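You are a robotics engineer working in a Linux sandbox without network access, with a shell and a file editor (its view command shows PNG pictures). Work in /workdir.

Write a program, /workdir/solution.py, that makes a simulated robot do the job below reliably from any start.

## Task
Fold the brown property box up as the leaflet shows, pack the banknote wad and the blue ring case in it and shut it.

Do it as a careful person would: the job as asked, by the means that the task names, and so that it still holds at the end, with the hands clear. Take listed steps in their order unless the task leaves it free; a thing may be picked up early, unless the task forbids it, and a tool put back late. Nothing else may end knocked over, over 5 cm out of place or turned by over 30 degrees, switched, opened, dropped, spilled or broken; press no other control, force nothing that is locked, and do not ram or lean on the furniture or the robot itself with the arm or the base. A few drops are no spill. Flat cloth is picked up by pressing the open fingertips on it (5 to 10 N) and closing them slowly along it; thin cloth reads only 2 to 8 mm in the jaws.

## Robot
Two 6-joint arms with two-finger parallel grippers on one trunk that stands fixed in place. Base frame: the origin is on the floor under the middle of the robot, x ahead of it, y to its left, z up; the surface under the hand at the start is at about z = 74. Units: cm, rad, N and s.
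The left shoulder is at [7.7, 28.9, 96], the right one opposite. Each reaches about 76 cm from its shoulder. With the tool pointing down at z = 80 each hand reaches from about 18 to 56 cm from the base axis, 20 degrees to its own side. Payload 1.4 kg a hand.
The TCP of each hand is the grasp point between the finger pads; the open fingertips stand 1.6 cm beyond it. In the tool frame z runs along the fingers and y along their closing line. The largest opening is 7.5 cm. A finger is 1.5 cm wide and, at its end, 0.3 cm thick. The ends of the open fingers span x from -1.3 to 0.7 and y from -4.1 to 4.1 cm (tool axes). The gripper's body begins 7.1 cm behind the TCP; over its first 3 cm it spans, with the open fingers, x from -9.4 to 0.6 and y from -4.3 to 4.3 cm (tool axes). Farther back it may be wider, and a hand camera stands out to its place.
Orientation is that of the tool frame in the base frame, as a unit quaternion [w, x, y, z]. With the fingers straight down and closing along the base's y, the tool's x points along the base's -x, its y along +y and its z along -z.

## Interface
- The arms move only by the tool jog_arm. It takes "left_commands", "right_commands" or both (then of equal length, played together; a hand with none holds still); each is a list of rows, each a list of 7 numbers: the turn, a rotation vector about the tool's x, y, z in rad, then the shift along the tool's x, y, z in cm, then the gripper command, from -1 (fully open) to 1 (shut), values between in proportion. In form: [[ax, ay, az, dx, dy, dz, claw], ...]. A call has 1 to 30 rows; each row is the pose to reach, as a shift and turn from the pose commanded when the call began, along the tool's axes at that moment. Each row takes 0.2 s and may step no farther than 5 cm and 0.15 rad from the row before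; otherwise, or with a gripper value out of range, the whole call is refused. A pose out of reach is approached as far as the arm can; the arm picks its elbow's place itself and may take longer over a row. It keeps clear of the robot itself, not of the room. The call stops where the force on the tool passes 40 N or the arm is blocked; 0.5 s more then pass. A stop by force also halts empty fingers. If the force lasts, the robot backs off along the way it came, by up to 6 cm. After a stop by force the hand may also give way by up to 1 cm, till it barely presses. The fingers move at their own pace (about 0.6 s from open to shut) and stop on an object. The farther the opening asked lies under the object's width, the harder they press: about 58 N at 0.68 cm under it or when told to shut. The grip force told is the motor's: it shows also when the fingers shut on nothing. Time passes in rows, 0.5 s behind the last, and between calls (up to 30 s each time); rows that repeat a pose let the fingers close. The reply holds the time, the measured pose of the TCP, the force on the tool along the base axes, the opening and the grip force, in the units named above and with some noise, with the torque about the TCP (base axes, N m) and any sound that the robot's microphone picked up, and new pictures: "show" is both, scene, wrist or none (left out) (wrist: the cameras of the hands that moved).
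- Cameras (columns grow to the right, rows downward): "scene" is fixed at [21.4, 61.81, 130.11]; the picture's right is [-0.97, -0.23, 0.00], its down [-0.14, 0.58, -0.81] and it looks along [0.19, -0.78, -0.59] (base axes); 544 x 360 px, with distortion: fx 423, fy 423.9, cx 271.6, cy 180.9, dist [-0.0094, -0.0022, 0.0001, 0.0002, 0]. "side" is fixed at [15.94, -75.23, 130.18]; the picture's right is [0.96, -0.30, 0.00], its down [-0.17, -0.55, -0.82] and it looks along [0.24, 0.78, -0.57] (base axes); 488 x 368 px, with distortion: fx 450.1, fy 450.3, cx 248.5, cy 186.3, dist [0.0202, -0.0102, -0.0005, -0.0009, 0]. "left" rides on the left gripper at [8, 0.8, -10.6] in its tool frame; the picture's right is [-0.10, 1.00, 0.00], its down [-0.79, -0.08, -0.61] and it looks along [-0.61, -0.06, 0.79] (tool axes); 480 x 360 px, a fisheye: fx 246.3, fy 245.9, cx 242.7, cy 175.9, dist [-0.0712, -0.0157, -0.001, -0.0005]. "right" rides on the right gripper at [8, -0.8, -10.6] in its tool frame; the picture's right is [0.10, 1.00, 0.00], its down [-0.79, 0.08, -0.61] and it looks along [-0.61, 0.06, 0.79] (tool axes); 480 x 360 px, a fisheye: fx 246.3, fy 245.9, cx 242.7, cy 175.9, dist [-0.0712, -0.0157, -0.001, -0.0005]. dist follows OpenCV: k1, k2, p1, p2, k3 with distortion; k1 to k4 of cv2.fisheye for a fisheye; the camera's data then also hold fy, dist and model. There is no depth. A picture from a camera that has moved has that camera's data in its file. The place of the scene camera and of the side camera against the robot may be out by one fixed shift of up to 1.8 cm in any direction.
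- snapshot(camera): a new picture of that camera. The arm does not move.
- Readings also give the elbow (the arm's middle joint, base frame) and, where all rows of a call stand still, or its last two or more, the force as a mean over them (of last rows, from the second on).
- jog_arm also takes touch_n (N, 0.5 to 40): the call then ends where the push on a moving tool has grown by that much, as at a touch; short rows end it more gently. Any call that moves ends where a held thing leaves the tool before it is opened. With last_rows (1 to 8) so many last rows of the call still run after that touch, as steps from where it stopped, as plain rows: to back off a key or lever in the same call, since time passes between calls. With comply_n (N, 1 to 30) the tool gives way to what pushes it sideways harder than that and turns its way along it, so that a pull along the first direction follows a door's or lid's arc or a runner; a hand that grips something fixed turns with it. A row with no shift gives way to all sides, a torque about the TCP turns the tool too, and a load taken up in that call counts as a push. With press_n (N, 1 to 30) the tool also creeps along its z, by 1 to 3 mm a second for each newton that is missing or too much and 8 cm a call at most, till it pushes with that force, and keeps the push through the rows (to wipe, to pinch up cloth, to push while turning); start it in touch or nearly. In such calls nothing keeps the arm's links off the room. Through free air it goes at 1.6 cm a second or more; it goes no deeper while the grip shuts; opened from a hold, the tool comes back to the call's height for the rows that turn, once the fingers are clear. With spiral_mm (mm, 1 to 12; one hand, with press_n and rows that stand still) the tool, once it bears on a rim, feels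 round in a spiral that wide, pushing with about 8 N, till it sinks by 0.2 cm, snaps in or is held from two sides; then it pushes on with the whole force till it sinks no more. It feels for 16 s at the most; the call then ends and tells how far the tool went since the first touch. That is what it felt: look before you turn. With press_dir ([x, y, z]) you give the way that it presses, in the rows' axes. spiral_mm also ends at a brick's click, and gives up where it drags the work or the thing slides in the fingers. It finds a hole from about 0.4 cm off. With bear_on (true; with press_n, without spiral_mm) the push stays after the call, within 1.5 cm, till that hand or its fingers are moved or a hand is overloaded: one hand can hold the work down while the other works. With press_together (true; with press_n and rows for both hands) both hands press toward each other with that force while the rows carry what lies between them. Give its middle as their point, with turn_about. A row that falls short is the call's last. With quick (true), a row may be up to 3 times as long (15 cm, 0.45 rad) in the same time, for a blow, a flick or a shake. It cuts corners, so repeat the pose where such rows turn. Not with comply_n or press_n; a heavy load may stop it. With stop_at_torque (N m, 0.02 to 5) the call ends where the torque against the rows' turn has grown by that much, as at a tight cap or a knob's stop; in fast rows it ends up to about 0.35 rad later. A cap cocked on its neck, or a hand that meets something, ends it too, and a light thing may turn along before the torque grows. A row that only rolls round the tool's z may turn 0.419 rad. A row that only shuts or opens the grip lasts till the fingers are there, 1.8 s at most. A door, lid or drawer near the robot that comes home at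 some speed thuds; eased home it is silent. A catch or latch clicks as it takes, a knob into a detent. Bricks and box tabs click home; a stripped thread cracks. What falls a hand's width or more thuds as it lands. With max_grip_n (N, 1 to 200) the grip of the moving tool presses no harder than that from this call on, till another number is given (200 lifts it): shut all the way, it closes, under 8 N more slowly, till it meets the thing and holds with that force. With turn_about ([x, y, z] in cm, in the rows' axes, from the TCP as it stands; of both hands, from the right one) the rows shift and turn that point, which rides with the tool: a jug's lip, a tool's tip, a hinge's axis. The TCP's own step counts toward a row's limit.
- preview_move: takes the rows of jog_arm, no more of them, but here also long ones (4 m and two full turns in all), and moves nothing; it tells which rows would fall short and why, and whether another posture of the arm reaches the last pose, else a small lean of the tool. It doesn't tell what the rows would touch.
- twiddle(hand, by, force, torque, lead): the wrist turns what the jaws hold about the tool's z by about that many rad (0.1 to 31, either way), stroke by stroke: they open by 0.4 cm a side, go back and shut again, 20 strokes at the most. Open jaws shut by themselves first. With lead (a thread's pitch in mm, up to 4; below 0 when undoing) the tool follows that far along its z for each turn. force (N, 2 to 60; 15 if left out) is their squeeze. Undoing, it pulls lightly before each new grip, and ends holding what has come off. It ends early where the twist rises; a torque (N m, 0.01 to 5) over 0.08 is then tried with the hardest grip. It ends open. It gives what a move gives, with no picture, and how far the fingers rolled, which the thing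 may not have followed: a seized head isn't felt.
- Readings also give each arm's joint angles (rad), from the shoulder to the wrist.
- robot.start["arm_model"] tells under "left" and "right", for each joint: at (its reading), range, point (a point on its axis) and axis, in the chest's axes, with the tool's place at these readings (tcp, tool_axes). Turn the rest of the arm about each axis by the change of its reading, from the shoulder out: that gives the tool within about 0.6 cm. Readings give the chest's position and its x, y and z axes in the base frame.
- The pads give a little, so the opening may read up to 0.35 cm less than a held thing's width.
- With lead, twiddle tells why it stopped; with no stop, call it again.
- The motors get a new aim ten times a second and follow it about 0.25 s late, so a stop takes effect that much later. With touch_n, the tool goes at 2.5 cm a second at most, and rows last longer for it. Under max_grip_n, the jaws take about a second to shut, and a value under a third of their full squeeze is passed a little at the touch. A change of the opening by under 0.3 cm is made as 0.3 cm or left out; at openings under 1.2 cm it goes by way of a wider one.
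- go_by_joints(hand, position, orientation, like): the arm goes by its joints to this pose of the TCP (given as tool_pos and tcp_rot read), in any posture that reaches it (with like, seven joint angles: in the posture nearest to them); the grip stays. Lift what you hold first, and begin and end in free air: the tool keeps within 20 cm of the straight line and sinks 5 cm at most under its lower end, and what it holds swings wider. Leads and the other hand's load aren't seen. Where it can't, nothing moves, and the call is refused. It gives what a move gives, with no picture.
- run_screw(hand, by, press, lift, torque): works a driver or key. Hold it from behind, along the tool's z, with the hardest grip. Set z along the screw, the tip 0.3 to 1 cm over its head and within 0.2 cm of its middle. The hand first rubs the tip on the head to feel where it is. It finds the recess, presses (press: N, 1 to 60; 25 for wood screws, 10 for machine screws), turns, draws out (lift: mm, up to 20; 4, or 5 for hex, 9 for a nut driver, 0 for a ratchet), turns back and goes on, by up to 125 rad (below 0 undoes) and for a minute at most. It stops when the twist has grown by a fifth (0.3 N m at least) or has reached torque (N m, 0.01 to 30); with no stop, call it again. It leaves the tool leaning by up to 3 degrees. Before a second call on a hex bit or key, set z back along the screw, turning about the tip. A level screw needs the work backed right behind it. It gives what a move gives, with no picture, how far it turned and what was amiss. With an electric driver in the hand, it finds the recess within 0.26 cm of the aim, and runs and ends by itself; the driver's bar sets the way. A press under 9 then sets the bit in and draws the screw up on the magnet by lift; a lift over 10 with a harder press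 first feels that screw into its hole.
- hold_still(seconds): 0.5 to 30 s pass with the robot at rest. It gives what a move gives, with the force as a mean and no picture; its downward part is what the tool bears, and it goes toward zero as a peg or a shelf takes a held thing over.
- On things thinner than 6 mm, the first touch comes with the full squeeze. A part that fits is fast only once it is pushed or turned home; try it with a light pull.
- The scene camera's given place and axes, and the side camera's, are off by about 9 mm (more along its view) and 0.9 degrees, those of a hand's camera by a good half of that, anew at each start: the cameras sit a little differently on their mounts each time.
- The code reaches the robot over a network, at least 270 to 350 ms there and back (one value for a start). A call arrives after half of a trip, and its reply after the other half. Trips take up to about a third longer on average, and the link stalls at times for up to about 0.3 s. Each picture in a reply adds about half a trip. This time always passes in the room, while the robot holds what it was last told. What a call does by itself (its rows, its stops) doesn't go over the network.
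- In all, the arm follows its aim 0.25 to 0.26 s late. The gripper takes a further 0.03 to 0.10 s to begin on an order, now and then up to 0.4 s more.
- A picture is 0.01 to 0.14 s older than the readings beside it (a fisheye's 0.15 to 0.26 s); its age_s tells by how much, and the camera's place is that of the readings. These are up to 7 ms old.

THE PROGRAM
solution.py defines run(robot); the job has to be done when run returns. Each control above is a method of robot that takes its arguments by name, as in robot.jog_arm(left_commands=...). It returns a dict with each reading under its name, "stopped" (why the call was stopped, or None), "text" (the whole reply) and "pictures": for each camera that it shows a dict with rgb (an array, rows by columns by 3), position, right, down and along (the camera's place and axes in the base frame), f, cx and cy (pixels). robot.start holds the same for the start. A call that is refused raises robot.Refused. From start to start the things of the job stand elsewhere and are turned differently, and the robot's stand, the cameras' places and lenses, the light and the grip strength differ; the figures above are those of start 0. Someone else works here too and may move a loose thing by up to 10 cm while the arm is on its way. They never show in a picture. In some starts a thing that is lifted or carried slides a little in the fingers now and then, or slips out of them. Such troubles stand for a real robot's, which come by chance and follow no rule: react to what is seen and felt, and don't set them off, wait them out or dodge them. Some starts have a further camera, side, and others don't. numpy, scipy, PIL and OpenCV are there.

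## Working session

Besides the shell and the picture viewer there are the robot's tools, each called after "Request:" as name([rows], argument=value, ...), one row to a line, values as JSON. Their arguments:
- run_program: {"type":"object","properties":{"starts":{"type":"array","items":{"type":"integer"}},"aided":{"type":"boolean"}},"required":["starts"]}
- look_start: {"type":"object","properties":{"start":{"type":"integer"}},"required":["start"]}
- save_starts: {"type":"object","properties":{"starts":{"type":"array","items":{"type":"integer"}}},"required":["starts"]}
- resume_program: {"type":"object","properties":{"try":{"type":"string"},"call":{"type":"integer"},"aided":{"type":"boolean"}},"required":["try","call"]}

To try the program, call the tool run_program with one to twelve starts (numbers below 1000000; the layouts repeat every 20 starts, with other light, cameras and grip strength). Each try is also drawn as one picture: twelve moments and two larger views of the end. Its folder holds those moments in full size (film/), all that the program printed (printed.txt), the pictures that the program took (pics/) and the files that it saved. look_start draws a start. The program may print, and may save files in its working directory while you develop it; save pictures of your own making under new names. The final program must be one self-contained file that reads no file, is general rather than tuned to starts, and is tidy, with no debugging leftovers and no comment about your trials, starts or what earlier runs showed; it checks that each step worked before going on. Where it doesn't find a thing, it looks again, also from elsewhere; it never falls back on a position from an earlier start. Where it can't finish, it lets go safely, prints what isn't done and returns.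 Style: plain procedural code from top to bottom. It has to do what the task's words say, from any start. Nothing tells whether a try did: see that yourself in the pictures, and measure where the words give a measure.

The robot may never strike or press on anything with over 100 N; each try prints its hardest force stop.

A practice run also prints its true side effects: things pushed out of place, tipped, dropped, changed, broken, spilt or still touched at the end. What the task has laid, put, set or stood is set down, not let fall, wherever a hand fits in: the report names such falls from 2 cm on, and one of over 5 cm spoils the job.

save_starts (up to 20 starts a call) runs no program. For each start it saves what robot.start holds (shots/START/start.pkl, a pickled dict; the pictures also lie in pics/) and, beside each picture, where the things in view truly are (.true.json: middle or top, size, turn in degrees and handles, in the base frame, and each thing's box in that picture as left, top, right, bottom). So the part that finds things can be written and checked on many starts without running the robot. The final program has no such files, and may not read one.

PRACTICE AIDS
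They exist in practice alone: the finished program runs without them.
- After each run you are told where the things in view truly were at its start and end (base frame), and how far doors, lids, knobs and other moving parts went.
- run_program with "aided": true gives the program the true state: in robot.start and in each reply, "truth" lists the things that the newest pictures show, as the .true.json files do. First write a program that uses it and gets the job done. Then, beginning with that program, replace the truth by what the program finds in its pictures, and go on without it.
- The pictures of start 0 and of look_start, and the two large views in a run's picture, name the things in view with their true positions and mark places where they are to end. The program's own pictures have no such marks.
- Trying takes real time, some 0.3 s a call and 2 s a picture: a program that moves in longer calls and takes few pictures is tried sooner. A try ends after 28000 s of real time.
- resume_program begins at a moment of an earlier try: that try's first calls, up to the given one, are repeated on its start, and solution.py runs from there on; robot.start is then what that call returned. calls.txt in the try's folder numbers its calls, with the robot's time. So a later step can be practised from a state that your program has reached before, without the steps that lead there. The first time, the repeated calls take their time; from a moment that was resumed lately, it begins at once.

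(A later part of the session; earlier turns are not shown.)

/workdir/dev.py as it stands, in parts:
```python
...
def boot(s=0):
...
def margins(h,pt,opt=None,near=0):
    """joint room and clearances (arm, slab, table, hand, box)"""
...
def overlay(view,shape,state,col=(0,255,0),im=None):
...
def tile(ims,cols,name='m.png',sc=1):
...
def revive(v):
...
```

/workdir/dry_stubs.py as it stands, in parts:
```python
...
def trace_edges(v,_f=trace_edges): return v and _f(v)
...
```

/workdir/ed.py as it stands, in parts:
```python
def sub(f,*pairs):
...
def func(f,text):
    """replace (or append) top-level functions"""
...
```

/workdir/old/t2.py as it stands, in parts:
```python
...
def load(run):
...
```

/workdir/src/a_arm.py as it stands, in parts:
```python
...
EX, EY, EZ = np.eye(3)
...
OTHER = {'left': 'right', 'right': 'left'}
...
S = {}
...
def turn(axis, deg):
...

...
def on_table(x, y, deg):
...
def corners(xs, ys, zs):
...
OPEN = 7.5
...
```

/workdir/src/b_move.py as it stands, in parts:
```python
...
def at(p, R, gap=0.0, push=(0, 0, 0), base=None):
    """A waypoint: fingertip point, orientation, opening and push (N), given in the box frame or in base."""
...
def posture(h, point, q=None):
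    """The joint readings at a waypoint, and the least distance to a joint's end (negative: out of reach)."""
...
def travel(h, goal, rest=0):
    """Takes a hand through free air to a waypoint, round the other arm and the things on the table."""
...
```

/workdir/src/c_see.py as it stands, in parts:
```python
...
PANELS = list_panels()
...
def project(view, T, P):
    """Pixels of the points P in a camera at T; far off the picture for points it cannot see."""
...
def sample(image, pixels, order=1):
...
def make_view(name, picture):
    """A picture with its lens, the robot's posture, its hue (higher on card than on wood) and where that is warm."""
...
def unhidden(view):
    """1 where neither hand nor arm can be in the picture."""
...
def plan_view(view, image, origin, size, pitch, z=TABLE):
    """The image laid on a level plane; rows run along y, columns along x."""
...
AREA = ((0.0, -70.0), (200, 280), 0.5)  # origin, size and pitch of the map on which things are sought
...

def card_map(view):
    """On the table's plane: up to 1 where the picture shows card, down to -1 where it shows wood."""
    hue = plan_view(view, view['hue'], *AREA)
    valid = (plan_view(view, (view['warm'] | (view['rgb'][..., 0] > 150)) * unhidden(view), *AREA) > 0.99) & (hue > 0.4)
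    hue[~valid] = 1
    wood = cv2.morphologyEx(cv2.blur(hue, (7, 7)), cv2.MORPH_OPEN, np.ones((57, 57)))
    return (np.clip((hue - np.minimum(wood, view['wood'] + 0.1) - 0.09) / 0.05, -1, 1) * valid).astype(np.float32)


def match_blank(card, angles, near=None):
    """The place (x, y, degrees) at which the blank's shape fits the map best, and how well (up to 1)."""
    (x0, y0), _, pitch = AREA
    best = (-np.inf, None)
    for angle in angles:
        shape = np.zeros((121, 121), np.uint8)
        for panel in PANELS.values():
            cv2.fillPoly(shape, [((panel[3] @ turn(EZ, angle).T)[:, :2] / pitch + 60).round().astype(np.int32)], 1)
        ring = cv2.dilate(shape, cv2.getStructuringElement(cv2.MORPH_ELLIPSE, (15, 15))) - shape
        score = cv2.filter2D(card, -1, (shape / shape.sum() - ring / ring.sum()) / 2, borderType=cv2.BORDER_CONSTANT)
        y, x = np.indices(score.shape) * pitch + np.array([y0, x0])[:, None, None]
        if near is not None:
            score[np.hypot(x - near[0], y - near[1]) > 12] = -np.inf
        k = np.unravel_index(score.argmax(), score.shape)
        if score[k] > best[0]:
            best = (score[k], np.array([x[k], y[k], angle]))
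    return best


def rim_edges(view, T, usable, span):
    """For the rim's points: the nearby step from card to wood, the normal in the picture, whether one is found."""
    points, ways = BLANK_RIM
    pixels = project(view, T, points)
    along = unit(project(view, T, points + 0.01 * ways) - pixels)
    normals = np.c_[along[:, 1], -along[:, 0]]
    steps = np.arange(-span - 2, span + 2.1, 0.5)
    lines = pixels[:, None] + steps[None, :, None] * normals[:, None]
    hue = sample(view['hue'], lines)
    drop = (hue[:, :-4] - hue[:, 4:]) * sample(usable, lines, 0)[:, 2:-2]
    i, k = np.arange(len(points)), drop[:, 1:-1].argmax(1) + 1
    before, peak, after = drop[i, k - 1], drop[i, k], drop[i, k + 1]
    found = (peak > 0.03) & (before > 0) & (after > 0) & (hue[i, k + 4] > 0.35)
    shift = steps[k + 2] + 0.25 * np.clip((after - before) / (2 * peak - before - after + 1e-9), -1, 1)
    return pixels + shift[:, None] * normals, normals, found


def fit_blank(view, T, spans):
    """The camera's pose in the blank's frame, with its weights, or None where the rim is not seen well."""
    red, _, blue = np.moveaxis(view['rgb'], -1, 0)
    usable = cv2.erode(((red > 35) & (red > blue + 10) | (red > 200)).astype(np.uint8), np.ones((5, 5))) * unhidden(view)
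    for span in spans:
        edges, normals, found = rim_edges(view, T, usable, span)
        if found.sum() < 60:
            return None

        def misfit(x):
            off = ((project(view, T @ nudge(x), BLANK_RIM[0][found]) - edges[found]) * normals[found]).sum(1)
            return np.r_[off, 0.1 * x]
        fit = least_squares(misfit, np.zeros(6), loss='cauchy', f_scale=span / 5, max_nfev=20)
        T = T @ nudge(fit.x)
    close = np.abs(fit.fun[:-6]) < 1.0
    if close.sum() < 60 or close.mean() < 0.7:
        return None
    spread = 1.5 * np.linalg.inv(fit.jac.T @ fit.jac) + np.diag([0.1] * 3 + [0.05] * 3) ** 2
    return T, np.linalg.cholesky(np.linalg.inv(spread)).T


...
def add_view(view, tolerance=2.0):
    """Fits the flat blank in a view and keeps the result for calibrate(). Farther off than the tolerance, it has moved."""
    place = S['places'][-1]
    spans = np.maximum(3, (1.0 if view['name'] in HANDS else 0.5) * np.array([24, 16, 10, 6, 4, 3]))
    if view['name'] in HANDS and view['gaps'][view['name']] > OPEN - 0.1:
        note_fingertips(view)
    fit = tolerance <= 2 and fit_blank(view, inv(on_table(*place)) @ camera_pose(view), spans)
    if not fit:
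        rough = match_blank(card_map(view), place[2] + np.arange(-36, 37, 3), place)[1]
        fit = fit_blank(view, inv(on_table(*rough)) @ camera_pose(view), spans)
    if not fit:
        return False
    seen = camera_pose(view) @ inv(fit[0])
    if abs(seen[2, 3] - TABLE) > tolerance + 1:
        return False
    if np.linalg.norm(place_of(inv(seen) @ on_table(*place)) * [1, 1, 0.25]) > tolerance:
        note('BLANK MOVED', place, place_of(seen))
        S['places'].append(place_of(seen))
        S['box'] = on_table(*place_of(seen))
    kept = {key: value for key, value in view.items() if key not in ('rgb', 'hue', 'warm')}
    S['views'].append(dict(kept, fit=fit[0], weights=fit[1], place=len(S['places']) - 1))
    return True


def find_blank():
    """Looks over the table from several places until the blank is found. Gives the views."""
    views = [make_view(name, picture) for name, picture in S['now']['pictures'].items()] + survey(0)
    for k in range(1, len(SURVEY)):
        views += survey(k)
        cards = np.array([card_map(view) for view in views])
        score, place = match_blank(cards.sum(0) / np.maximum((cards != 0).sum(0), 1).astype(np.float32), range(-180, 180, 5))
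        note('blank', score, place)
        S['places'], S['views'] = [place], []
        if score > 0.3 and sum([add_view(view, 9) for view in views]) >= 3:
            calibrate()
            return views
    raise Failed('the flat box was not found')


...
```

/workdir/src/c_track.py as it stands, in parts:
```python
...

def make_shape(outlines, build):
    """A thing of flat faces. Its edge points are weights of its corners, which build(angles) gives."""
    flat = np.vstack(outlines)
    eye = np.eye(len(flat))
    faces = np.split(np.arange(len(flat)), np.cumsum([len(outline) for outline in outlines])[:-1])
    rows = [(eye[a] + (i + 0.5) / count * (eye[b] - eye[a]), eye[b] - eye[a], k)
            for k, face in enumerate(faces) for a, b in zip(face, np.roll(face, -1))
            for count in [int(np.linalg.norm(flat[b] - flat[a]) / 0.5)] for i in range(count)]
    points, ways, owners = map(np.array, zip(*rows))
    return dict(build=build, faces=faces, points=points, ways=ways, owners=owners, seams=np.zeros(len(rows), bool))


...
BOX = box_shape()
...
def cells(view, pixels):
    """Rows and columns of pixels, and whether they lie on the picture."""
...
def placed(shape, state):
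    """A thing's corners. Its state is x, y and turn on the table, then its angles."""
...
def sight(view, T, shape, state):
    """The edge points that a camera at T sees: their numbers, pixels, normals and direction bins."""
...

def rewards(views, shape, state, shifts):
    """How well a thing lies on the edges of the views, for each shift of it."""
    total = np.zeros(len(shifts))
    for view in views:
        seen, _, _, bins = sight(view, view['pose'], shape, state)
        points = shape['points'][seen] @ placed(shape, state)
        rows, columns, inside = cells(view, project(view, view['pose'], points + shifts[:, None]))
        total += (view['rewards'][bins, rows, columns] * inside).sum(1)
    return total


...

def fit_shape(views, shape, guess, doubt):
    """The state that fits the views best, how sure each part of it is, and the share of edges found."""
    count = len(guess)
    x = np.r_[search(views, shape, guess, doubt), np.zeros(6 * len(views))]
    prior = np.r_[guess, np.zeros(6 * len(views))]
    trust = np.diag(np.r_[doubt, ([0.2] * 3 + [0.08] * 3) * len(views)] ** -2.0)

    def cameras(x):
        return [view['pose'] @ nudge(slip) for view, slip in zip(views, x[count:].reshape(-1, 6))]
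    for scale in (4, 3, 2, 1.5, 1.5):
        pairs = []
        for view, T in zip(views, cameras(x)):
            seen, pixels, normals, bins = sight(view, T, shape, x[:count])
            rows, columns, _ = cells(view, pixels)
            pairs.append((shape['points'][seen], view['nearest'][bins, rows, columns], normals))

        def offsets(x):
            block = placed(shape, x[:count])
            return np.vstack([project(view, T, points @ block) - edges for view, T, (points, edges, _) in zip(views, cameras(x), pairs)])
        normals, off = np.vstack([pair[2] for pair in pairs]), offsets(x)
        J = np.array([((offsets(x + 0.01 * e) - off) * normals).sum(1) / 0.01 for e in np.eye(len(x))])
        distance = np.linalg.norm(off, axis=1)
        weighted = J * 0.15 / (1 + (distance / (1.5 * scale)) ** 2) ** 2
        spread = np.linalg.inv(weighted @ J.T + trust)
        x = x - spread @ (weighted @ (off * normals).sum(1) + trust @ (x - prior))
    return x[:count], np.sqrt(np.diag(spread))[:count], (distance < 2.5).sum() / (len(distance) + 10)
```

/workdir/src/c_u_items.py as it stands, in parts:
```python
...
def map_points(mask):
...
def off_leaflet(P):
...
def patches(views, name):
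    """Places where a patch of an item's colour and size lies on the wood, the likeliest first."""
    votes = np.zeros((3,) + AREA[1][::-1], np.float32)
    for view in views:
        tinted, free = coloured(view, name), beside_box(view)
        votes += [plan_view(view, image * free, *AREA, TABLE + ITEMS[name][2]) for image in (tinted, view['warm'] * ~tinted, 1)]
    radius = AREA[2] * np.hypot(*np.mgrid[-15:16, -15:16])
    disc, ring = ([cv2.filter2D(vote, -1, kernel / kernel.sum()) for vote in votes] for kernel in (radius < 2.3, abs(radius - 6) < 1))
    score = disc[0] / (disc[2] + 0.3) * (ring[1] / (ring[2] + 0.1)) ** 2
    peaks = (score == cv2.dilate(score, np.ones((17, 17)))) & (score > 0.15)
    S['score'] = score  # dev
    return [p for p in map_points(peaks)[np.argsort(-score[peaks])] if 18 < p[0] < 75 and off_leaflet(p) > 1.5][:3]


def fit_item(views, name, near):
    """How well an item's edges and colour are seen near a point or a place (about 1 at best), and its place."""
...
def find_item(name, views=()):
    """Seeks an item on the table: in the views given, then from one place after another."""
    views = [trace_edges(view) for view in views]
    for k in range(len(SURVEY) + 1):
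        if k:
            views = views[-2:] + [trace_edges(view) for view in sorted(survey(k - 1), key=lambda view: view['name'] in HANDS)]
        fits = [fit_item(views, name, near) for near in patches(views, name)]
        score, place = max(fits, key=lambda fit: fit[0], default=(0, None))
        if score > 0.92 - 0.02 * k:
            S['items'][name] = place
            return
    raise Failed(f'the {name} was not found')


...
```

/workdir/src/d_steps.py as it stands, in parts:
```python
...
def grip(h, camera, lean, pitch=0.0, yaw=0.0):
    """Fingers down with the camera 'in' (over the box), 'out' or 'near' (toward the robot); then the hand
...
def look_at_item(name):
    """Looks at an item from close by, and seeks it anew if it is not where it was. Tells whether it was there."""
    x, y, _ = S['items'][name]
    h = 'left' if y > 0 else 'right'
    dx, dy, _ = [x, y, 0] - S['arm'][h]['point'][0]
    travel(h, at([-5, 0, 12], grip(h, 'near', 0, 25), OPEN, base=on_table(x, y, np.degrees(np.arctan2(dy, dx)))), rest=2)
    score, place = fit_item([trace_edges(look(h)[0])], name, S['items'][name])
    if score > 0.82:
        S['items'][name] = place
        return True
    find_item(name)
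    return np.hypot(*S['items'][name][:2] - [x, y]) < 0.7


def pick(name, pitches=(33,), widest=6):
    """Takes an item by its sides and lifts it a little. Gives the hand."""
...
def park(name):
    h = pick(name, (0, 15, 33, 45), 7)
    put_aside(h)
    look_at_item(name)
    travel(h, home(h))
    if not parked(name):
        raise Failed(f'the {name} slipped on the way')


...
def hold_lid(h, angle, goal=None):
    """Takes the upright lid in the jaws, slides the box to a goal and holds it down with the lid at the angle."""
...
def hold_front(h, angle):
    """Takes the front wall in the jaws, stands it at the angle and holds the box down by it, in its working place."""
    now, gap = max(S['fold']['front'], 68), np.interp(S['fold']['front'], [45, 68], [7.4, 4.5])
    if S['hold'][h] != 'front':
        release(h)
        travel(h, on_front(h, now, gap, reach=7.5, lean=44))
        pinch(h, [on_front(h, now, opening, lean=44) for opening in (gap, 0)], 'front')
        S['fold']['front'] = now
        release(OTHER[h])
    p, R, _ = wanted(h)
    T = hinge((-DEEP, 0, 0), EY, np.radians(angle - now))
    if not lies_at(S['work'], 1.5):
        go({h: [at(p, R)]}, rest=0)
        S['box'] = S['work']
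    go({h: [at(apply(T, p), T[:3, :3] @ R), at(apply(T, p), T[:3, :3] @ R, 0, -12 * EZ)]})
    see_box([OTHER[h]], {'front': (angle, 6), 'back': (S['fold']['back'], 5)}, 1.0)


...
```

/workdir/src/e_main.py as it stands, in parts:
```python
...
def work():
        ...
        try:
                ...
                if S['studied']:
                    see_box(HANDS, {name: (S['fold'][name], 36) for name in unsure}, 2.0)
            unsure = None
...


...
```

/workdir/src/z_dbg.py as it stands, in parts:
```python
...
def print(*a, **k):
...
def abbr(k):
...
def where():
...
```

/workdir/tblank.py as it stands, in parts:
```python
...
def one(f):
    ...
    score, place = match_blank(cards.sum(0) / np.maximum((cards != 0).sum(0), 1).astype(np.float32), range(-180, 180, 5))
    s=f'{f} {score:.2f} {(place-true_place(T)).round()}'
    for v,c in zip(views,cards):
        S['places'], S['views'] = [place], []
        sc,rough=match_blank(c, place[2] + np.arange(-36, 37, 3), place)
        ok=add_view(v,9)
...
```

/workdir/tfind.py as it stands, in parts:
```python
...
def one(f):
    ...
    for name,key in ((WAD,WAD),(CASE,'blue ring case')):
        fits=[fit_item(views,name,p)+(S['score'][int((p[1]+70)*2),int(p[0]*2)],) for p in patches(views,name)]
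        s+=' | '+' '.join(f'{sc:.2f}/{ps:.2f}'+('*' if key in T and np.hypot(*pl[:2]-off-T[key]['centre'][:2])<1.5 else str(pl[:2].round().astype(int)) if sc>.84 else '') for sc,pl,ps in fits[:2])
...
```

```bash
cd /workdir && export OMP_NUM_THREADS=1 OPENBLAS_NUM_THREADS=1; cat > _e.py <<'E'
from ed import *
func('c_see.py','''
def card_map(view):
    """A map of the table whose sum over any area is the length of that area's rim at which wood gives way to card."""
    hue = plan_view(view, view['hue'], *AREA)
    valid = (plan_view(view, usable(view), *AREA) > 0.99) & (hue > 0.4)
    valid = cv2.erode(valid.astype(np.uint8), np.ones((5, 5)))
    slope = np.array(np.gradient(cv2.GaussianBlur(np.clip(hue, 0.4, 1), (0, 0), 1.5)))
    dy, dx = slope / np.hypot(np.hypot(*slope), 0.015) * valid
    return -np.gradient(dy, axis=0) - np.gradient(dx, axis=1)


def match_blank(cards, angles, near=None):
    """How well (up to 1) the blank's rim fits these maps, which may disagree a little, and at what place (x, y, degrees)."""
    (x0, y0), _, pitch = AREA
    best = (-np.inf, None)
    for angle in angles:
        shape = np.zeros((121, 121), np.float32)
        for panel in PANELS.values():
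            cv2.fillPoly(shape, [((panel[3] @ turn(EZ, angle).T)[:, :2] / pitch + 60).round().astype(np.int32)], 1)
        scores = [cv2.filter2D(card, -1, shape / np.hypot(*np.gradient(shape)).sum(), borderType=cv2.BORDER_CONSTANT) for card in cards]
        score = np.mean([0.9 * cv2.dilate(one, np.ones((11, 11))) + 0.1 * one for one in scores], axis=0)
        y, x = np.indices(score.shape) * pitch + np.array([y0, x0])[:, None, None]
        if near is not None:
            score[np.hypot(x - near[0], y - near[1]) > 12] = -np.inf
        k = np.unravel_index(score.argmax(), score.shape)
        if score[k] > best[0]:
            best = (score[k], np.array([x[k], y[k], angle]))
    return best
''')
sub('c_see.py',"""    red, _, blue = np.moveaxis(view['rgb'], -1, 0)
    usable = cv2.erode(((red > 35) & (red > blue + 10) | (red > 200)).astype(np.uint8), np.ones((5, 5))) * unhidden(view)
""","""    mask = usable(view)
""","rim_edges(view, T, usable, span)","rim_edges(view, T, mask, span)","sample(usable, lines, 0)","sample(mask, lines, 0)",
"def card_map(view):",'''def usable(view):
    """1 where the picture may show wood or card."""
    red, _, blue = np.moveaxis(view['rgb'], -1, 0)
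    return cv2.erode(((red > 35) & (red > blue + 10) | (red > 200)).astype(np.uint8), np.ones((5, 5))) * unhidden(view)


def card_map(view):''',"match_blank(card_map(view),","match_blank([card_map(view)],",
"""        cards = np.array([card_map(view) for view in views])
        score, place = match_blank(cards.sum(0) / np.maximum((cards != 0).sum(0), 1).astype(np.float32), range(-180, 180, 5))
""","""        score, place = match_blank([card_map(view) for view in views], range(-180, 180, 5))
""")
sub('./tblank.py',"cards.sum(0) / np.maximum((cards != 0).sum(0), 1).astype(np.float32), range","cards, range","match_blank(c,","match_blank([c],","s=f'{f} {score:.2f} ","s=f'{f} {score:.2f}/{match_blank(cards,place[2]+np.arange(20,341,10))[0]:.2f} ")
E
python3 _e.py; time python3 tblank.py 'shots/[45]?' 'shots/?' 'shots/1?' | paste - - - | sed 's/shots.//g'
```

```text
40 0.57/0.29 [ 0. -1.  1.]	41 0.55/0.28 [-0.  1. -3.]	42 0.59/0.33 [-0. -1.  0.]
43 0.54/0.32 [ 1. -1.  1.]	44 0.53/0.28 [-3. -1. -2.]	45 0.43/0.23 [ 0. -2.  1.]
46 0.60/0.32 [-0. -0.  1.]	47 0.52/0.30 [-0.  1.  2.]	48 0.60/0.36 [ 0. -1.  0.]
49 0.59/0.30 [-0.  0. -1.]	50 0.67/0.33 [-0. -0. -2.]	51 0.66/0.34 [0. 0. 1.]
52 0.56/0.31 [-0.  0. -1.]	53 0.56/0.30 [-1.  1. -0.]	54 0.48/0.25 [ 1. -1. -1.] | ri 0.33 NO [-2. -4.  0.]
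55 0.50/0.30 [ 0. -0.  1.]	56 0.61/0.31 [-2. -0. -2.]	57 0.48/0.25 [-1. -1.  2.]
58 0.58/0.31 [-0.  0. -2.]	59 0.53/0.28 [0. 1. 1.] | si 0.09 NO [ 6. 10.  6.]	0 0.60/0.32 [-1. -1.  1.]
1 0.56/0.33 [-1.  0. -3.]	2 0.56/0.30 [ 1. -1.  0.]	3 0.60/0.33 [ 0. -1.  1.]
4 0.61/0.38 [-1. -1. -2.]	5 0.51/0.29 [ 1. -1.  1.]	6 0.60/0.31 [0. 0. 1.]
7 0.52/0.27 [0. 0. 2.]	8 0.47/0.25 [ 0. -2.  0.]	9 0.68/0.36 [-1.  0. -1.]
10 0.68/0.33 [-0.  1. -2.]	11 0.56/0.34 [-1. -1.  1.]	12 0.57/0.31 [-0. -2. -1.]
13 0.47/0.25 [ 0. -2. -0.]	14 0.54/0.30 [-0. -0. -1.]	15 0.55/0.33 [-1.  0.  1.]
16 0.48/0.26 [-1. -1.  3.]	17 0.47/0.25 [-0. -1.  2.]	18 0.63/0.33 [-0.  0. -2.]
19 0.59/0.34 [ 1. -0.  1.]		
real	0m49.575s
user	1m36.671s
sys	0m1.183s
```

```bash
cd /workdir && export OMP_NUM_THREADS=1 OPENBLAS_NUM_THREADS=1; cat > _e.py <<'E'
from ed import *
sub('c_see.py',"if score > 0.3 and","if score > 0.2 and")
sub('c_u_items.py','''on the wood, the likeliest first."""''','''on the wood, each with how clearly (up to 1)."""''',"""    S['score'] = score  # dev
    return [p for p in map_points(peaks)[np.argsort(-score[peaks])] if 18 < p[0] < 75 and off_leaflet(p) > 1.5][:3]
""","""    found = sorted(zip(map_points(peaks), score[peaks]), key=lambda patch: -patch[1])
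    return [(p, clear) for p, clear in found if 18 < p[0] < 72 and off_leaflet(p) > 1.5][:3]
""","""        fits = [fit_item(views, name, near) for near in patches(views, name)]
        score, place = max(fits, key=lambda fit: fit[0], default=(0, None))
        if score > 0.92 - 0.02 * k:
            S['items'][name] = place
            return
""","""        for near, clear in patches(views, name):
            score, place = fit_item(views, name, near)
            if score + 0.4 * clear > 1.1 - 0.02 * k:
                S['items'][name] = place
                return
""")
sub('./tfind.py',"+(S['score'][int((p[1]+70)*2),int(p[0]*2)],) for p in","+(c,) for p,c in")
sub('d_steps.py',"""    travel(h, at([-5, 0, 12], grip(h, 'near', 0, 25), OPEN, base=on_table(x, y, np.degrees(np.arctan2(dy, dx)))), rest=2)
""","""    back, pitch = (np.interp(np.hypot(dx, dy), [51, 65], ends) for ends in ((5, 12), (25, 55)))
    travel(h, at([-back, 0, 12], grip(h, 'near', 0, pitch), OPEN, base=on_table(x, y, np.degrees(np.arctan2(dy, dx)))), rest=2)
""","pick(name, (0, 15, 33, 45), 7)","pick(name, (0, 15, 33, 45, 55), 7)",
"""    now, gap = max(S['fold']['front'], 68), np.interp(S['fold']['front'], [45, 68], [7.4, 4.5])
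""","""    if 'front' not in S['hold'].values() and S['box'][0, 3] < 35.5:
        hold_lid(OTHER[h], 84, S['work'])
    now, gap = max(S['fold']['front'], 68), np.interp(S['fold']['front'], [45, 68], [7.4, 4.5])
""")
E
python3 _e.py; cat > _t.py <<'E'
from dev import *
boot(2);S['box']=on_table(36,0,0);S['leaflet']=np.array([[200,0.]])
for r in (20,25,30,45,51,54,57,60,63,66):
    back, pitch = (np.interp(r, [51, 65], ends) for ends in ((5, 12), (25, 55)))
    print(r,round(posture('left',at([-back,0,12],grip('left','near',0,pitch),7.5,base=on_table(7.7+r,28.9,0)))[1],2),[[round(posture('left',at([0,0,z],grip('left','near',0,p),7.5,base=on_table(7.7+r,28.9,0)))[1],2) for z in (.6,5)] for p in (0,15,33,45,55)])
print([margins('left',at([0,0,.6],grip('left','near',0,p),7.5,base=on_table(55,28.9,0)))[3].round(1) for p in (33,45,50,55)])
E
python3 _t.py | sed 's/np.float64//g'
cat > mkfit.py <<'E'
# caches the box fits of runs: cache/fit_RUN.pkl = [(call, fit, views, state)]
from dev import *
import glob,os
for run in sorted(glob.glob('runs/*')):
    name=run.split('/')[1]
    if name<'071' or os.path.exists(f'cache/fit_{name}.pkl') or not os.path.exists(run+'/log.pkl'): continue
    L=pickle.load(open(run+'/log.pkl','rb'));c0=min(pickle.load(open(f,'rb'))[0] for f in glob.glob(run+'/ck_*.pkl'))
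    pics=[];out=[]
    fs=sorted((f for f in glob.glob(run+'/pics/*.png') if '/000_' not in f),key=lambda f:int(f.split('/')[-1].split('_')[0]));fs=fs[len(fs)-sum(len(e['pics']) for e in L):]
    for i,e in enumerate(L):
        for n in e['pics']: pics.append((n,fs[len(pics)],e['S']))
        if 'fit' in e:
            views=[]
            for n,f,st in pics[-e['fit']['count']:]:
                assert n in f
                S.update(pickle.loads(st));c=json.load(open(f[:-3]+'json'));c['rgb']=np.zeros((4,4,3))
                views.append({**{k:x for k,x in make_view(n,c).items() if k not in('rgb','hue','warm','wood')},'file':f})
            out.append((c0+i+1,e['fit'],views,pickle.loads(e['S'])))
    pickle.dump(out,open(f'cache/fit_{name}.pkl','wb'));print(name,len(out),[c for c,f,_,_ in out if f['by']=='work'])
E
python3 mkfit.py
```

```text
20 0.34 [[(0.66), (0.71)], [(0.38), (0.45)], [(0.05), (0.13)], [(-0.15), (-0.08)], [(-1.13), (-0.27)]]
25 0.46 [[(0.88), (0.89)], [(0.59), (0.64)], [(0.25), (0.3)], [(0.05), (0.08)], [(-0.16), (-0.08)]]
30 0.61 [[(0.95), (0.8)], [(0.8), (0.85)], [(0.45), (0.49)], [(0.25), (0.27)], [(0.13), (0.11)]]
45 1.03 [[(0.43), (0.3)], [(0.98), (0.85)], [(1.14), (1.17)], [(0.9), (0.91)], [(0.72), (0.74)]]
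51 0.92 [[-1.0, -1.0], [(0.73), (0.6)], [(1.2), (1.28)], [(1.2), (1.21)], [(0.89), (1.02)]]
54 1.09 [[-1.0, -1.0], [(0.33), -1.0], [(1.1), (1.18)], [(1.19), (1.29)], [(0.98), (1.1)]]
57 1.27 [[-1.0, -1.0], [-1.0, -1.0], [(0.98), (1.05)], [(1.1), (1.2)], [(1.07), (1.18)]]
60 1.28 [[-1.0, -1.0], [-1.0, -1.0], [(0.78), (0.72)], [(1.0), (1.09)], [(1.04), (1.15)]]
63 1.21 [[-1.0, -1.0], [-1.0, -1.0], [-1.0, -1.0], [(0.87), (0.95)], [(0.94), (1.05)]]
66 1.23 [[-1.0, -1.0], [-1.0, -1.0], [-1.0, -1.0], [(0.58), (0.55)], [(0.82), (0.92)]]
[(0.3), (0.2), (0.0), (-1.3)]
071_start0 30 [295, 299, 303, 311, 315, 319, 327, 331, 335, 343, 347, 351]
071_start12 29 [321, 325, 329, 337, 341, 345, 353, 357, 361, 369, 373, 377]
071_start15 30 [302, 306, 310, 318, 322, 326, 334, 338, 342, 350, 354, 358]
071_start16 28 [292, 296, 300, 308, 312, 316, 324, 328, 332, 340, 344, 348]
071_start3 29 [299, 303, 307, 315, 319, 323, 331, 335, 339, 347, 351, 355]
071_start4 27 [285, 289, 293, 301, 305, 309, 317, 321, 325, 333, 337, 341]
071_start6 19 [267]
071_start8 27 [284, 288, 292, 300, 304, 308, 316, 320, 324, 332, 336, 340]
072_start22 0 []
072_start25 15 [249, 260, 271, 282]
072_start29 26 []
072_start30 0 []
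072_start31 28 []
072_start34 27 []
```

```bash
cd /workdir && export OMP_NUM_THREADS=1 OPENBLAS_NUM_THREADS=1; sed -i 's/pick(name, (0, 15, 33, 45, 55), 7)/pick(name, (0, 15, 33, 45), 7)/' src/d_steps.py; for s in 0 12 15 16 3 4 8; do grep -A1 -m1 'before recover' runs/071_start$s/out.txt | tail -1 | cut -c1-200; done; cat > _t.py <<'E'
from dev import *
C=pickle.load(open('cache/fit_071_start0.pkl','rb'))
c,f,views,st=[x for x in C if x[0]==295][0];S.update(st);views=[trace_edges(revive(v)) for v in views]
true=np.where(np.isnan(f['true']),f['guess'],f['true'])
print(dict(zip(PANELS,true[3:].round())));print(f['guess'].round(),f['state'].round(),f['doubt'])
for a in range(0,121,10):
    t=true.copy();t[4]=a;g=f['guess'].copy();g[4]=a
    print(a,rewards(views,BOX,t,np.zeros((1,3))).round(),rewards(views,BOX,g,np.zeros((1,3))).round(),end='; ')
tile([overlay(v,BOX,true) for v in views],2)
E
python3 _t.py | sed 's/np.float64//g'
```

```text
[295] see q0.83 front=60~1 back=77~1 RO=1~2 RT=-1~21 RI=3~21 RFE=57~2 RBE=93~1 err [0.22 0.09 0.31] front+25 LFE+11 RFE-16 WRONG
[321] see q0.85 front=59~1 back=80~1 RO=2~2 RT=-1~21 RI=1~21 RFE=76~2 RBE=93~1 err [0.15 0.1  0.15] front+23 LFE+18 WRONG
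[302] see q0.87 front=34~1 back=75~1 RO=-44~2 RT=17~20 RI=50~19 RFE=73~1 RBE=93~1 err [0.04 0.15 0.01] RO-44 RT+18 RI+50 WRONG
[292] see q0.87 front=61~1 back=79~1 RO=-0~2 RT=0~21 RI=5~22 RFE=59~2 RBE=92~1 err [ 0.06  0.06 -0.07] front+25 LFE+13 RFE-15 WRONG
[299] see q0.85 front=61~1 back=78~1 RO=2~2 RT=-2~21 RI=2~21 RFE=57~2 RBE=95~1 err [0.11 0.03 0.06] front+26 LFE+19 RFE-20 WRONG
[285] see q0.91 front=38~1 back=79~1 RO=3~2 RT=-5~20 RI=4~21 RFE=74~1 RBE=94~1 err [-0.08  0.01 -0.02] 
[284] see q0.86 front=60~1 back=80~1 RO=-0~2 RT=-2~21 RI=7~21 RFE=181~1 RBE=96~1 err [ 0.09  0.   -0.08] front+20 LFE+15 RFE+107 WRONG
{'floor': (0.0), 'front': (35.0), 'back': (78.0), 'lid': (5.0), 'tuck': (0.0), 'left outer': (1.0), 'left top': (0.0), 'left inner': (-0.0), 'left front ear': (74.0), 'left back ear': (92.0), 'left wing': (-0.0), 'right outer': (0.0), 'right top': (-0.0), 'right inner': (0.0), 'right front ear': (73.0), 'right back ear': (92.0), 'right wing': (-0.0)}
[36. -0.  0.  0. 77. 80.  5.  0.  2. -0. -0. 91. 93.  0.  3. -0. -0. 94. 94.  1.] [35.  0. -1.  0. 60. 77.  3. -1.  2. -1. -0. 86. 93.  1.  1. -1.  3. 57. 93.  1.] [ 2.   2.   8.   0.3 36.  36.   1.2  1.2  1.2  1.2  1.2  3.5  3.5  1.2 36.  36.  36.  36.  36.   1.2]
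0 [279.] [237.]; 10 [292.] [252.]; 20 [323.] [270.]; 30 [361.] [260.]; 40 [353.] [217.]; 50 [306.] [259.]; 60 [331.] [261.]; 70 [294.] [233.]; 80 [286.] [239.]; 90 [285.] [248.]; 100 [296.] [250.]; 110 [303.] [252.]; 120 [301.] [252.]; 
```

View /workdir/m.png

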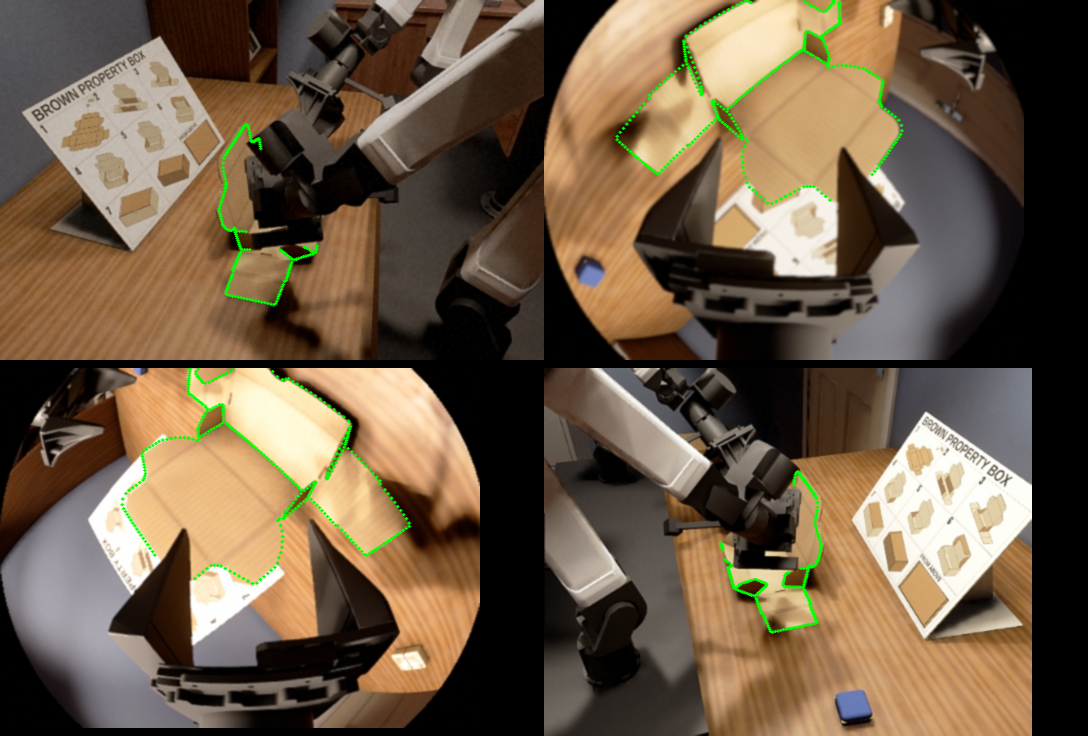

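```bash
cd /workdir && export OMP_NUM_THREADS=1 OPENBLAS_NUM_THREADS=1; cat > _e.py <<'E'
from ed import *
sub('c_track.py',"""

def make_shape(""","""UNKNOWN = 40  # the doubt, in degrees, about a crease that may stand anywhere
RANGES = dict(floor=(0, 100), front=(0, 100), back=(0, 105), lid=(-15, 95), tuck=(-10, 120),
              outer=(0, 92), top=(-5, 95), inner=(-5, 120), ear=(-20, 125), wing=(-30, 175))


def make_shape(""")
func('c_track.py','''
def search(views, shape, guess, doubt, state):
    """From a state, tries places round the guess and each doubtful angle in turn. Gives the best score and state."""
    def steps(i, step):
        count = int(min(90, 2.5 * doubt[i]) / step)
        return step * np.arange(-count, count + 1)
    shifts = corners(steps(0, 0.4), steps(1, 0.4), (0,))
    doubtful = 3 + np.flatnonzero(doubt[3:] > 4)
    for i in [2, *doubtful] * (2 if len(doubtful) else 1):
        limits = RANGES[list(PANELS)[i - 3].split()[-1]] if i > 2 else (-np.inf, np.inf)
        tries = []
        for angle in np.unique(np.clip(guess[i] + steps(i, 2.5 if shape is BOX else 7.5), *limits)):
            trial = np.r_[guess[:2], state[2:]] if i == 2 else state.copy()
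            trial[i] = angle
            moves = shifts if i == 2 else np.zeros((1, 3))
            scores = rewards(views, shape, trial, moves) - (((trial - guess) / doubt) ** 2).sum() - ((moves / doubt[0]) ** 2).sum(1)
            trial[:2] += moves[scores.argmax(), :2]
            tries.append((scores.max(), trial))
        score, state = max(tries, key=lambda option: option[0])
    return score, state
''')
sub('c_track.py',"""    x = np.r_[search(views, shape, guess, doubt), np.zeros(6 * len(views))]
""","""    starts = np.unique([np.where(doubt == UNKNOWN, angle, guess) for angle in (guess, 0, 50, 90)], axis=0)
    _, state = max((search(views, shape, guess, doubt, start) for start in starts), key=lambda option: option[0])
    x = np.r_[state, np.zeros(6 * len(views))]
""")
sub('e_main.py',"(S['fold'][name], 36)","(S['fold'][name], UNKNOWN)")
E
python3 _e.py; cat > tfit.py <<'E'
from dev import *
import glob,time,multiprocessing as mp,os
names=list(PANELS);abbr=lambda k:''.join(w[0] for w in k.split()).upper() if ' ' in k else k
def one(a):
    run,(c,f,views,st)=a;S.update(st);views=[trace_edges(revive(v)) for v in views]
    d=np.where(f['doubt']==36,UNKNOWN,f['doubt']);t=time.time()
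    if d[4]==UNKNOWN: d[11]=UNKNOWN
    state,spread,q=fit_shape(views,BOX,f['guess'],d);e=np.nan_to_num(state-f['true'])
    return f'{run[10:-4]} {c} n{len(views)} {time.time()-t:.0f}s q{q:.2f} {e[:3].round(1)} '+' '.join(f'{abbr(n)}{e[3+i]:+.0f}' for i,n in enumerate(names) if abs(e[3+i])>7)
if __name__=='__main__':
    jobs=[(r,x) for r in sorted(glob.glob(f'cache/fit_{sys.argv[1]}*')) for x in eval(sys.argv[2],dict(C=(C:=pickle.load(open(r,'rb'))),W=[x for x in C if x[1]['by'] in('work','recover')]))]
    for o in mp.Pool(2).imap(one,jobs): print(o,flush=True)
E
python3 tfit.py 071 'W[:2]'
```

```text
  File "/workdir/tfit.py", line 11
    jobs=[(r,x) for r in sorted(glob.glob(f'cache/fit_{sys.argv[1]}*')) for x in eval(sys.argv[2],dict(C=(C:=pickle.load(open(r,'rb'))),W=[x for x in C if x[1]['by'] in('work','recover')]))]
                                                                                                          ^^^^^^^^^^^^^^^^^^^^^^^^^^^^
SyntaxError: assignment expression cannot be used in a comprehension iterable expression
```

```bash
cd /workdir && export OMP_NUM_THREADS=1 OPENBLAS_NUM_THREADS=1; python3 - <<'E'
s=open('tfit.py').read()
i=s.index("    jobs=");j=s.index("    for o in")
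s=s[:i]+"""    jobs=[]
    for r in sorted(glob.glob(f'cache/fit_{sys.argv[1]}*')):
        C=pickle.load(open(r,'rb'));W=[x for x in C if x[1]['by'] in('work','recover')];jobs+=[(r,x) for x in eval(sys.argv[2])]
"""+s[j:]
open('tfit.py','w').write(s)
E
python3 tfit.py 071 'W[:2]'
```

```text
071_start0 295 n4 32s q0.83 [0.2 0.1 0.4] front+25 RFE-16
071_start0 299 n6 154s q0.91 [0.1 0.1 0.2] 
071_start12 321 n4 33s q0.85 [0.2 0.1 0.2] front+23 LFE+47
071_start12 325 n6 165s q0.91 [0.1 0.  0.1] 
071_start15 302 n4 33s q0.93 [0.  0.1 0. ] 
071_start15 306 n6 166s q0.93 [ 0.1  0.1 -0. ] 
071_start16 292 n4 32s q0.95 [-0.1  0.  -0.1] 
071_start16 296 n6 158s q0.94 [-0.   0.  -0.3] 
071_start3 299 n4 32s q0.85 [0.1 0.  0.1] front+26 LFE+11 RFE-20
071_start3 303 n6 168s q0.92 [-0.  0.  0.] 
071_start4 285 n4 32s q0.92 [-0.1  0.   0. ] 
Still running in the background as job /tmp/bash_jobs.1000/3d3397f8c104 (pid 12532).
```

```bash
cd /workdir && kill -- -$(cat /tmp/bash_jobs.1000/3d3397f8c104/pid); export OMP_NUM_THREADS=1 OPENBLAS_NUM_THREADS=1; cat > _e.py <<'E'
from ed import *
s=open('src/c_track.py').read()
i=s.index('def rewards(');j=s.index('def fit_shape(')
s=s[:i]+'''def rewards(views, shape, state, shifts=np.zeros((1, 3))):
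    """How well a thing lies on the edges of the views, for each shift of it."""
    total, points = np.zeros(len(shifts)), shape['points'] @ placed(shape, state)
    for view in views:
        seen, _, _, bins = sight(view, view['pose'], shape, state)
        rows, columns, inside = cells(view, project(view, view['pose'], points[seen] + shifts[:, None]))
        total += (view['rewards'][bins, rows, columns] * inside).sum(1)
    return total


def changes(doubt, step):
    count = int(min(90, 2.5 * doubt) / step)
    return step * np.arange(-count, count + 1)


def best_place(views, shape, guess, doubt, state):
    """The state moved to that place round the guess which fits best."""
    shifts = corners(changes(doubt[0], 0.4), changes(doubt[1], 0.4), (0,))
    turns = changes(doubt[2], 2.5 if shape is BOX else 7.5)
    scores = np.array([rewards(views, shape, np.r_[guess[:3] + a * EZ, state[3:]], shifts) - (a / doubt[2]) ** 2 for a in turns])
    k, i = np.unravel_index((scores - ((shifts / doubt[0]) ** 2).sum(1)).argmax(), scores.shape)
    return np.r_[guess[:3] + turns[k] * EZ + shifts[i], state[3:]]


def best_folds(views, guess, doubt, state):
    """Turns each doubtful crease of the box to where it fits best. Gives the score and the state."""
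    for i in 3 + np.flatnonzero(doubt[3:] > 4):
        angles = np.clip(guess[i] + changes(doubt[i], max(2.5, doubt[i] / 10)), *RANGES[list(PANELS)[i - 3].split()[-1]])
        trials = [np.r_[state[:i], a, state[i + 1:]] for a in np.unique(angles)]
        scores = [rewards(views, BOX, trial)[0] - (((trial - guess) / doubt) ** 2).sum() for trial in trials]
        state = trials[np.argmax(scores)]
    return max(scores), state


def search(views, shape, guess, doubt):
    """A rough fit."""
    state = guess
    for _ in range(2):
        state = best_place(views, shape, guess, doubt, state)
        if not (doubt[3:] > 4).any():
            break
        starts = np.unique([np.where(doubt == UNKNOWN, angle, state) for angle in (state, 0, 35, 70, 90)], axis=0)
        state = max((best_folds(views, guess, doubt, start) for start in starts), key=lambda fit: fit[0])[1]
    return state


'''+s[j:]
open('src/c_track.py','w').write(s)
sub('c_track.py',"""    starts = np.unique([np.where(doubt == UNKNOWN, angle, guess) for angle in (guess, 0, 50, 90)], axis=0)
    _, state = max((search(views, shape, guess, doubt, start) for start in starts), key=lambda option: option[0])
    x = np.r_[state, np.zeros(6 * len(views))]
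""","""    x = np.r_[search(views, shape, guess, doubt), np.zeros(6 * len(views))]
""")
E
python3 _e.py; timeout 550 python3 tfit.py 071 'W[:1]'
```

```text
071_start0 295 n4 20s q0.83 [0.2 0.1 0.4] front+25 RFE-16
071_start12 321 n4 20s q0.85 [0.1 0.1 0.3] front+24 LFE+47
071_start15 302 n4 20s q0.85 [0.2 0.1 0.2] front+25 LFE-23 RFE-17
071_start16 292 n4 20s q0.88 [ 0.1  0.  -0. ] front+24 RFE-16
071_start3 299 n4 21s q0.85 [0.1 0.  0.1] front+26 LFE+11 RFE-20
071_start4 285 n4 20s q0.84 [ 0.  -0.   0.1] front+22 LFE-9 RFE-24
071_start6 267 n4 15s q0.91 [-0.   0.   0.3] 
071_start8 284 n4 20s q0.93 [-0.   0.  -0.2] 
```

```bash
cd /workdir && export OMP_NUM_THREADS=1 OPENBLAS_NUM_THREADS=1; sed -i 's/    if d\[4\]==UNKNOWN: d\[11\]=UNKNOWN/    if d[4]==UNKNOWN and "071" in run: d[11]=UNKNOWN;d[:3]=[2,2,8]/' tfit.py; timeout 280 python3 tfit.py 071 'W[1:2]'; timeout 280 python3 tfit.py 072_start3 'C' | awk '{n++; if (NF>9 || $0 ~ /[A-Za-z][+-][0-9]/) print} END {print n}' | grep -E '[A-Za-z][+-][0-9]|^[0-9]+$'
```

```text
071_start0 299 n6 29s q0.91 [0.1 0.1 0.3] 
071_start12 325 n6 30s q0.91 [0.1 0.  0.1] 
071_start15 306 n6 30s q0.93 [ 0.   0.1 -0. ] 
071_start16 296 n6 29s q0.94 [-0.   0.  -0.3] 
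071_start3 303 n6 30s q0.92 [-0.  0.  0.] 
071_start4 289 n6 29s q0.93 [-0.  -0.   0.2] 
071_start8 288 n6 29s q0.93 [-0.  -0.  -0.1] 
55
```

```bash
cd /workdir && for s in 29 31 34; do sed -n '/before pack_b/,$p' runs/072_start$s/out.txt | grep -v -e '\] f ' -e lags | cut -c1-175 | if [ $s = 31 ]; then cat; else grep -E 'item|shut|down'; fi; echo; done
```

```text
[362] item banknote wad [45.06 39.41 89.98] [44.94 39.25 90.13] 0.78 0.72 [ 0.04 -0.55  1.13]
[376] down box [38.2, -0.6, 74.1] y0 t0  | l tip [0.23 2.66 0.86] err [ 0.23 -0.24  0.26] gap 5.15
[380] item banknote wad [37.87  2.25 89.39] [39.   2.1 85.7] 0.5 0.2 [ 0.7 -0.5 -3.3]
[385] item ring case [ 45.36 -39.38  87.82] [ 45.28 -39.31  88.29] 0.78 1.0 [-0.42 -0.41 -0.71]
[399] down  | r tip [-0.23 -3.34  0.5 ] err [-0.23 -0.04 -0.1 ] gap 4.56
[403] item ring case [38.08 -4.33 89.53] [37.76 -4.26 87.84] 0.74 0.88 [-0.44 -0.36 -3.16]
[470] shut box [41.6, 4.7, 74.1] y14 t0 lid=74.4 RI=94.2 tuck=101 | l tip [-3.    2.53  6.12] err [-0.15  0.03 -0.23] gap 3.72
[471] shut lid=83.1 tuck=95.7 | l tip [-3.27  2.55  5.81] err [ 0.18  0.05 -0.39] gap 4.18
[472] shut lid=91.2 tuck=88.3 | l tip [-3.35  2.59  5.57] err [ 0.4   0.09 -0.15] gap 4.47
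[473] shut  | l tip [-3.4   2.55  5.67] err [ 0.35  0.05 -0.05] gap 4.74
The box is folded, packed and shut.

[382] == before pack_b box [37.9, -0.7, 74.2] y-1 t2 back=89.3 LT=90.3 LW=7.7 lid=-5.6 tuck=0.2
[388] item banknote wad [45.3 39.5 91.6] [45.72 39.39 92.09] 0.84 0.92 [0.62 0.09 2.09]
[391] grip box [37.9, -0.7, 74.1] y-1 t0  | l tip [ 7.62 40.2   0.48] err [-0.01  0.11 -0.12] gap 0.1
[394] item banknote wad [45.72 39.39 92.09] [46.2  39.08 95.29] 0.32 0.0 [-3.1  -6.82 -1.71]
[400] item banknote wad [48.5 45. ] [ 49.08  45.7  -81.9 ] 0.87 1.0 [-0.22 -0.2   1.1 ]
[400] item banknote wad [27.  -1.5] [26.73 -1.95 -7.51] 0.47 0.72 [-22.57 -47.85  75.49]
[400] item banknote wad [66.5 56. ] [ 65.69  55.95 -45.54] 0.4 0.96 [16.39 10.05 37.46]
[402] item banknote wad [ 49.08  45.7  -81.9 ] [ 50.    45.97 -83.17] 0.87 0.64 [ 0.7   0.07 -0.17]
[405] grip  | l tip [12.04 46.79  0.73] err [0.15 0.12 0.13] gap 5.17
[412] see q0.93  err [0.12 0.18 0.38] 
[416] down  | l tip [-0.2   2.86  0.57] err [-0.2  -0.04 -0.03] gap 5.17
[420] item banknote wad [38.07  2.37 89.8 ] [39.3   2.22 88.33] 0.63 0.4 [ 2.2  -0.18 -0.67]
[421] == before pack_r 
[425] item ring case [ 44.99 -39.5   88.64] [ 45.05 -39.47  88.35] 0.8 1.0 [-0.05  0.03 -1.65]
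[428] grip  | r tip [  7.2  -38.84   0.5 ] err [ 0.07  0.08 -0.1 ] gap 4.54
[435] see q0.94  err [ 0.01 -0.03  0.21] 
[439] down  | r tip [-0.22 -3.32  0.6 ] err [-0.22 -0.02  0.  ] gap 4.54
[443] item ring case [37.94 -4.04 89.63] [37.7  -4.14 87.55] 0.73 0.68 [-0.1  -0.04 -2.45]
[444] == before close_box_l 
[446] pinched box [38.0, -0.7, 74.1] y0 t0 front=89.3 lid=-2.9 | r tip [ 5.3  -7.06  8.85] err [-0.05 -0.06 -0.13] gap 0.13
[453] see q0.92 back=90~1 err [ 0.17 -0.01  0.43] 
[464] clamped LW=172 | l tip [4.83 5.63 9.84] err [-0.22  0.02 -0.2 ] gap 0.44
[471] see q0.92 lid=-2~1 err [ 0.17  0.13 -0.4 ] 
[482] clamped box [37.6, -0.3, 74.1] y1 t0 RW=172 | r tip [ 4.95 -5.84  9.96] err [-0.26 -0.22 -0.08] gap 0.4
[483] lid box [37.6, -0.1, 74.1] y0 t0 lid=44 | l tip [1.05 5.61 8.21] err [-0.3  -0.   -0.38] gap 0.4 | r tip [ 1.02 -5.76  8.38] err [-0.33 -0.15 -0.21] gap 0.34
[489] see q0.84 lid=47~1 LW=106~2 err [ 0.08 -0.24 -0.88] 
[497] see q0.86 lid=44~1 err [ 0.18 -0.08 -0.07] 
[500] tuck 25 box [41.0, 4.3, 74.1] y15 t0 LW=103 lid=45.5 tuck=29.1 | l tip [-2.69  2.51 13.33] err [-0.34  0.01 -0.2 ] gap 5.57
[501] tuck 50 lid=46.4 tuck=53.2 | l tip [-2.66  2.5  11.93] err [-0.19  0.   -0.26] gap 5.85
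[502] tuck 75 box [41.1, 4.4, 74.1] y15 t0 tuck=76.2 | l tip [-2.23  2.71 10.64] err [ 0.06  0.21 -0.17] gap 5.45
[503] tuck 95 tuck=97 | l tip [-1.75  2.78  9.8 ] err [ 0.2   0.28 -0.04] gap 4.77
[504] tuck 114 tuck=115 | l tip [-1.32  2.72  9.27] err [0.18 0.22 0.11] gap 3.88
[505] lid 54 box [41.2, 4.4, 74.1] y14 t0 back=91.5 lid=53.7 | l tip [-1.84  2.73  8.15] err [0.22 0.23 0.  ] gap 3.88 | r tip [ 0.56 -5.69  7.86] err [ 0.03 -0.02 -0.12] gap 
[506] lid 62 lid=61.6 | l tip [-2.25  2.67  7.12] err [ 0.18  0.17 -0.04] gap 3.88 | r tip [ 0.22 -5.65  7.27] err [ 0.07  0.02 -0.07] gap 0.34
[507] lid 69 lid=68.3 | l tip [-2.44  2.65  6.2 ] err [ 0.2   0.15 -0.05] gap 3.88 | r tip [-0.01 -5.71  6.72] err [ 0.08 -0.04 -0.04] gap 0.34
[509] o left RW=103 tuck=112
[510] shut lid=73.3 tuck=102 | l tip [-3.04  2.59  6.19] err [-0.19  0.09 -0.16] gap 3.8
[511] shut box [41.0, 4.5, 74.1] y15 t0 lid=82.9 tuck=95.9 | l tip [-3.53  2.9   5.79] err [-0.08  0.4  -0.41] gap 4.41
[512] shut box [41.0, 4.5, 74.1] y14 t0 lid=91.2 tuck=88.3 | l tip [-3.54  2.87  5.65] err [ 0.21  0.37 -0.08] gap 4.69
[513] shut  | l tip [-3.58  2.86  5.61] err [ 0.17  0.36 -0.11] gap 4.67
[521] see q0.92 lid=91~1 err [0.1  0.08 0.04] 
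The box is folded, packed and shut.
[523] END cpu 99 

[363] item banknote wad [44.99 39.76 92.65] [44.71 39.75 93.53] 0.78 0.4 [-0.79 -0.35  1.53]
[377] down  | l tip [-0.13  2.72  0.57] err [-0.13 -0.18 -0.03] gap 5.16
[381] item banknote wad [37.43  2.52 89.51] [38.69  2.32 89.5 ] 0.72 0.36 [ 0.49 -0.68  1.5 ]
[386] item ring case [ 42.74 -44.88  -6.9 ] [ 42.61 -45.03  -7.15] 0.78 1.0 [-0.99 -0.33 -0.15]
[400] down  | r tip [-0.09 -3.29  0.58] err [-0.09  0.01 -0.02] gap 4.56
[404] item ring case [37.32 -3.94 89.34] [37.36 -3.92 90.75] 0.84 0.68 [-0.94 -0.32  0.75]
[471] shut lid=74.4 tuck=101 | l tip [-2.89  2.52  6.25] err [-0.04  0.02 -0.1 ] gap 3.57
[472] shut box [42.0, 4.8, 74.1] y13 t0 lid=83.5 tuck=95.4 | l tip [-3.33  2.59  5.79] err [ 0.12  0.09 -0.41] gap 4.17
[473] shut box [42.0, 4.8, 74.1] y14 t0 lid=91.2 tuck=88.3 | l tip [-3.49  2.77  5.6 ] err [ 0.26  0.27 -0.13] gap 4.47
[474] shut  | l tip [-3.49  2.74  5.65] err [ 0.26  0.24 -0.08] gap 4.74
The box is folded, packed and shut.
```

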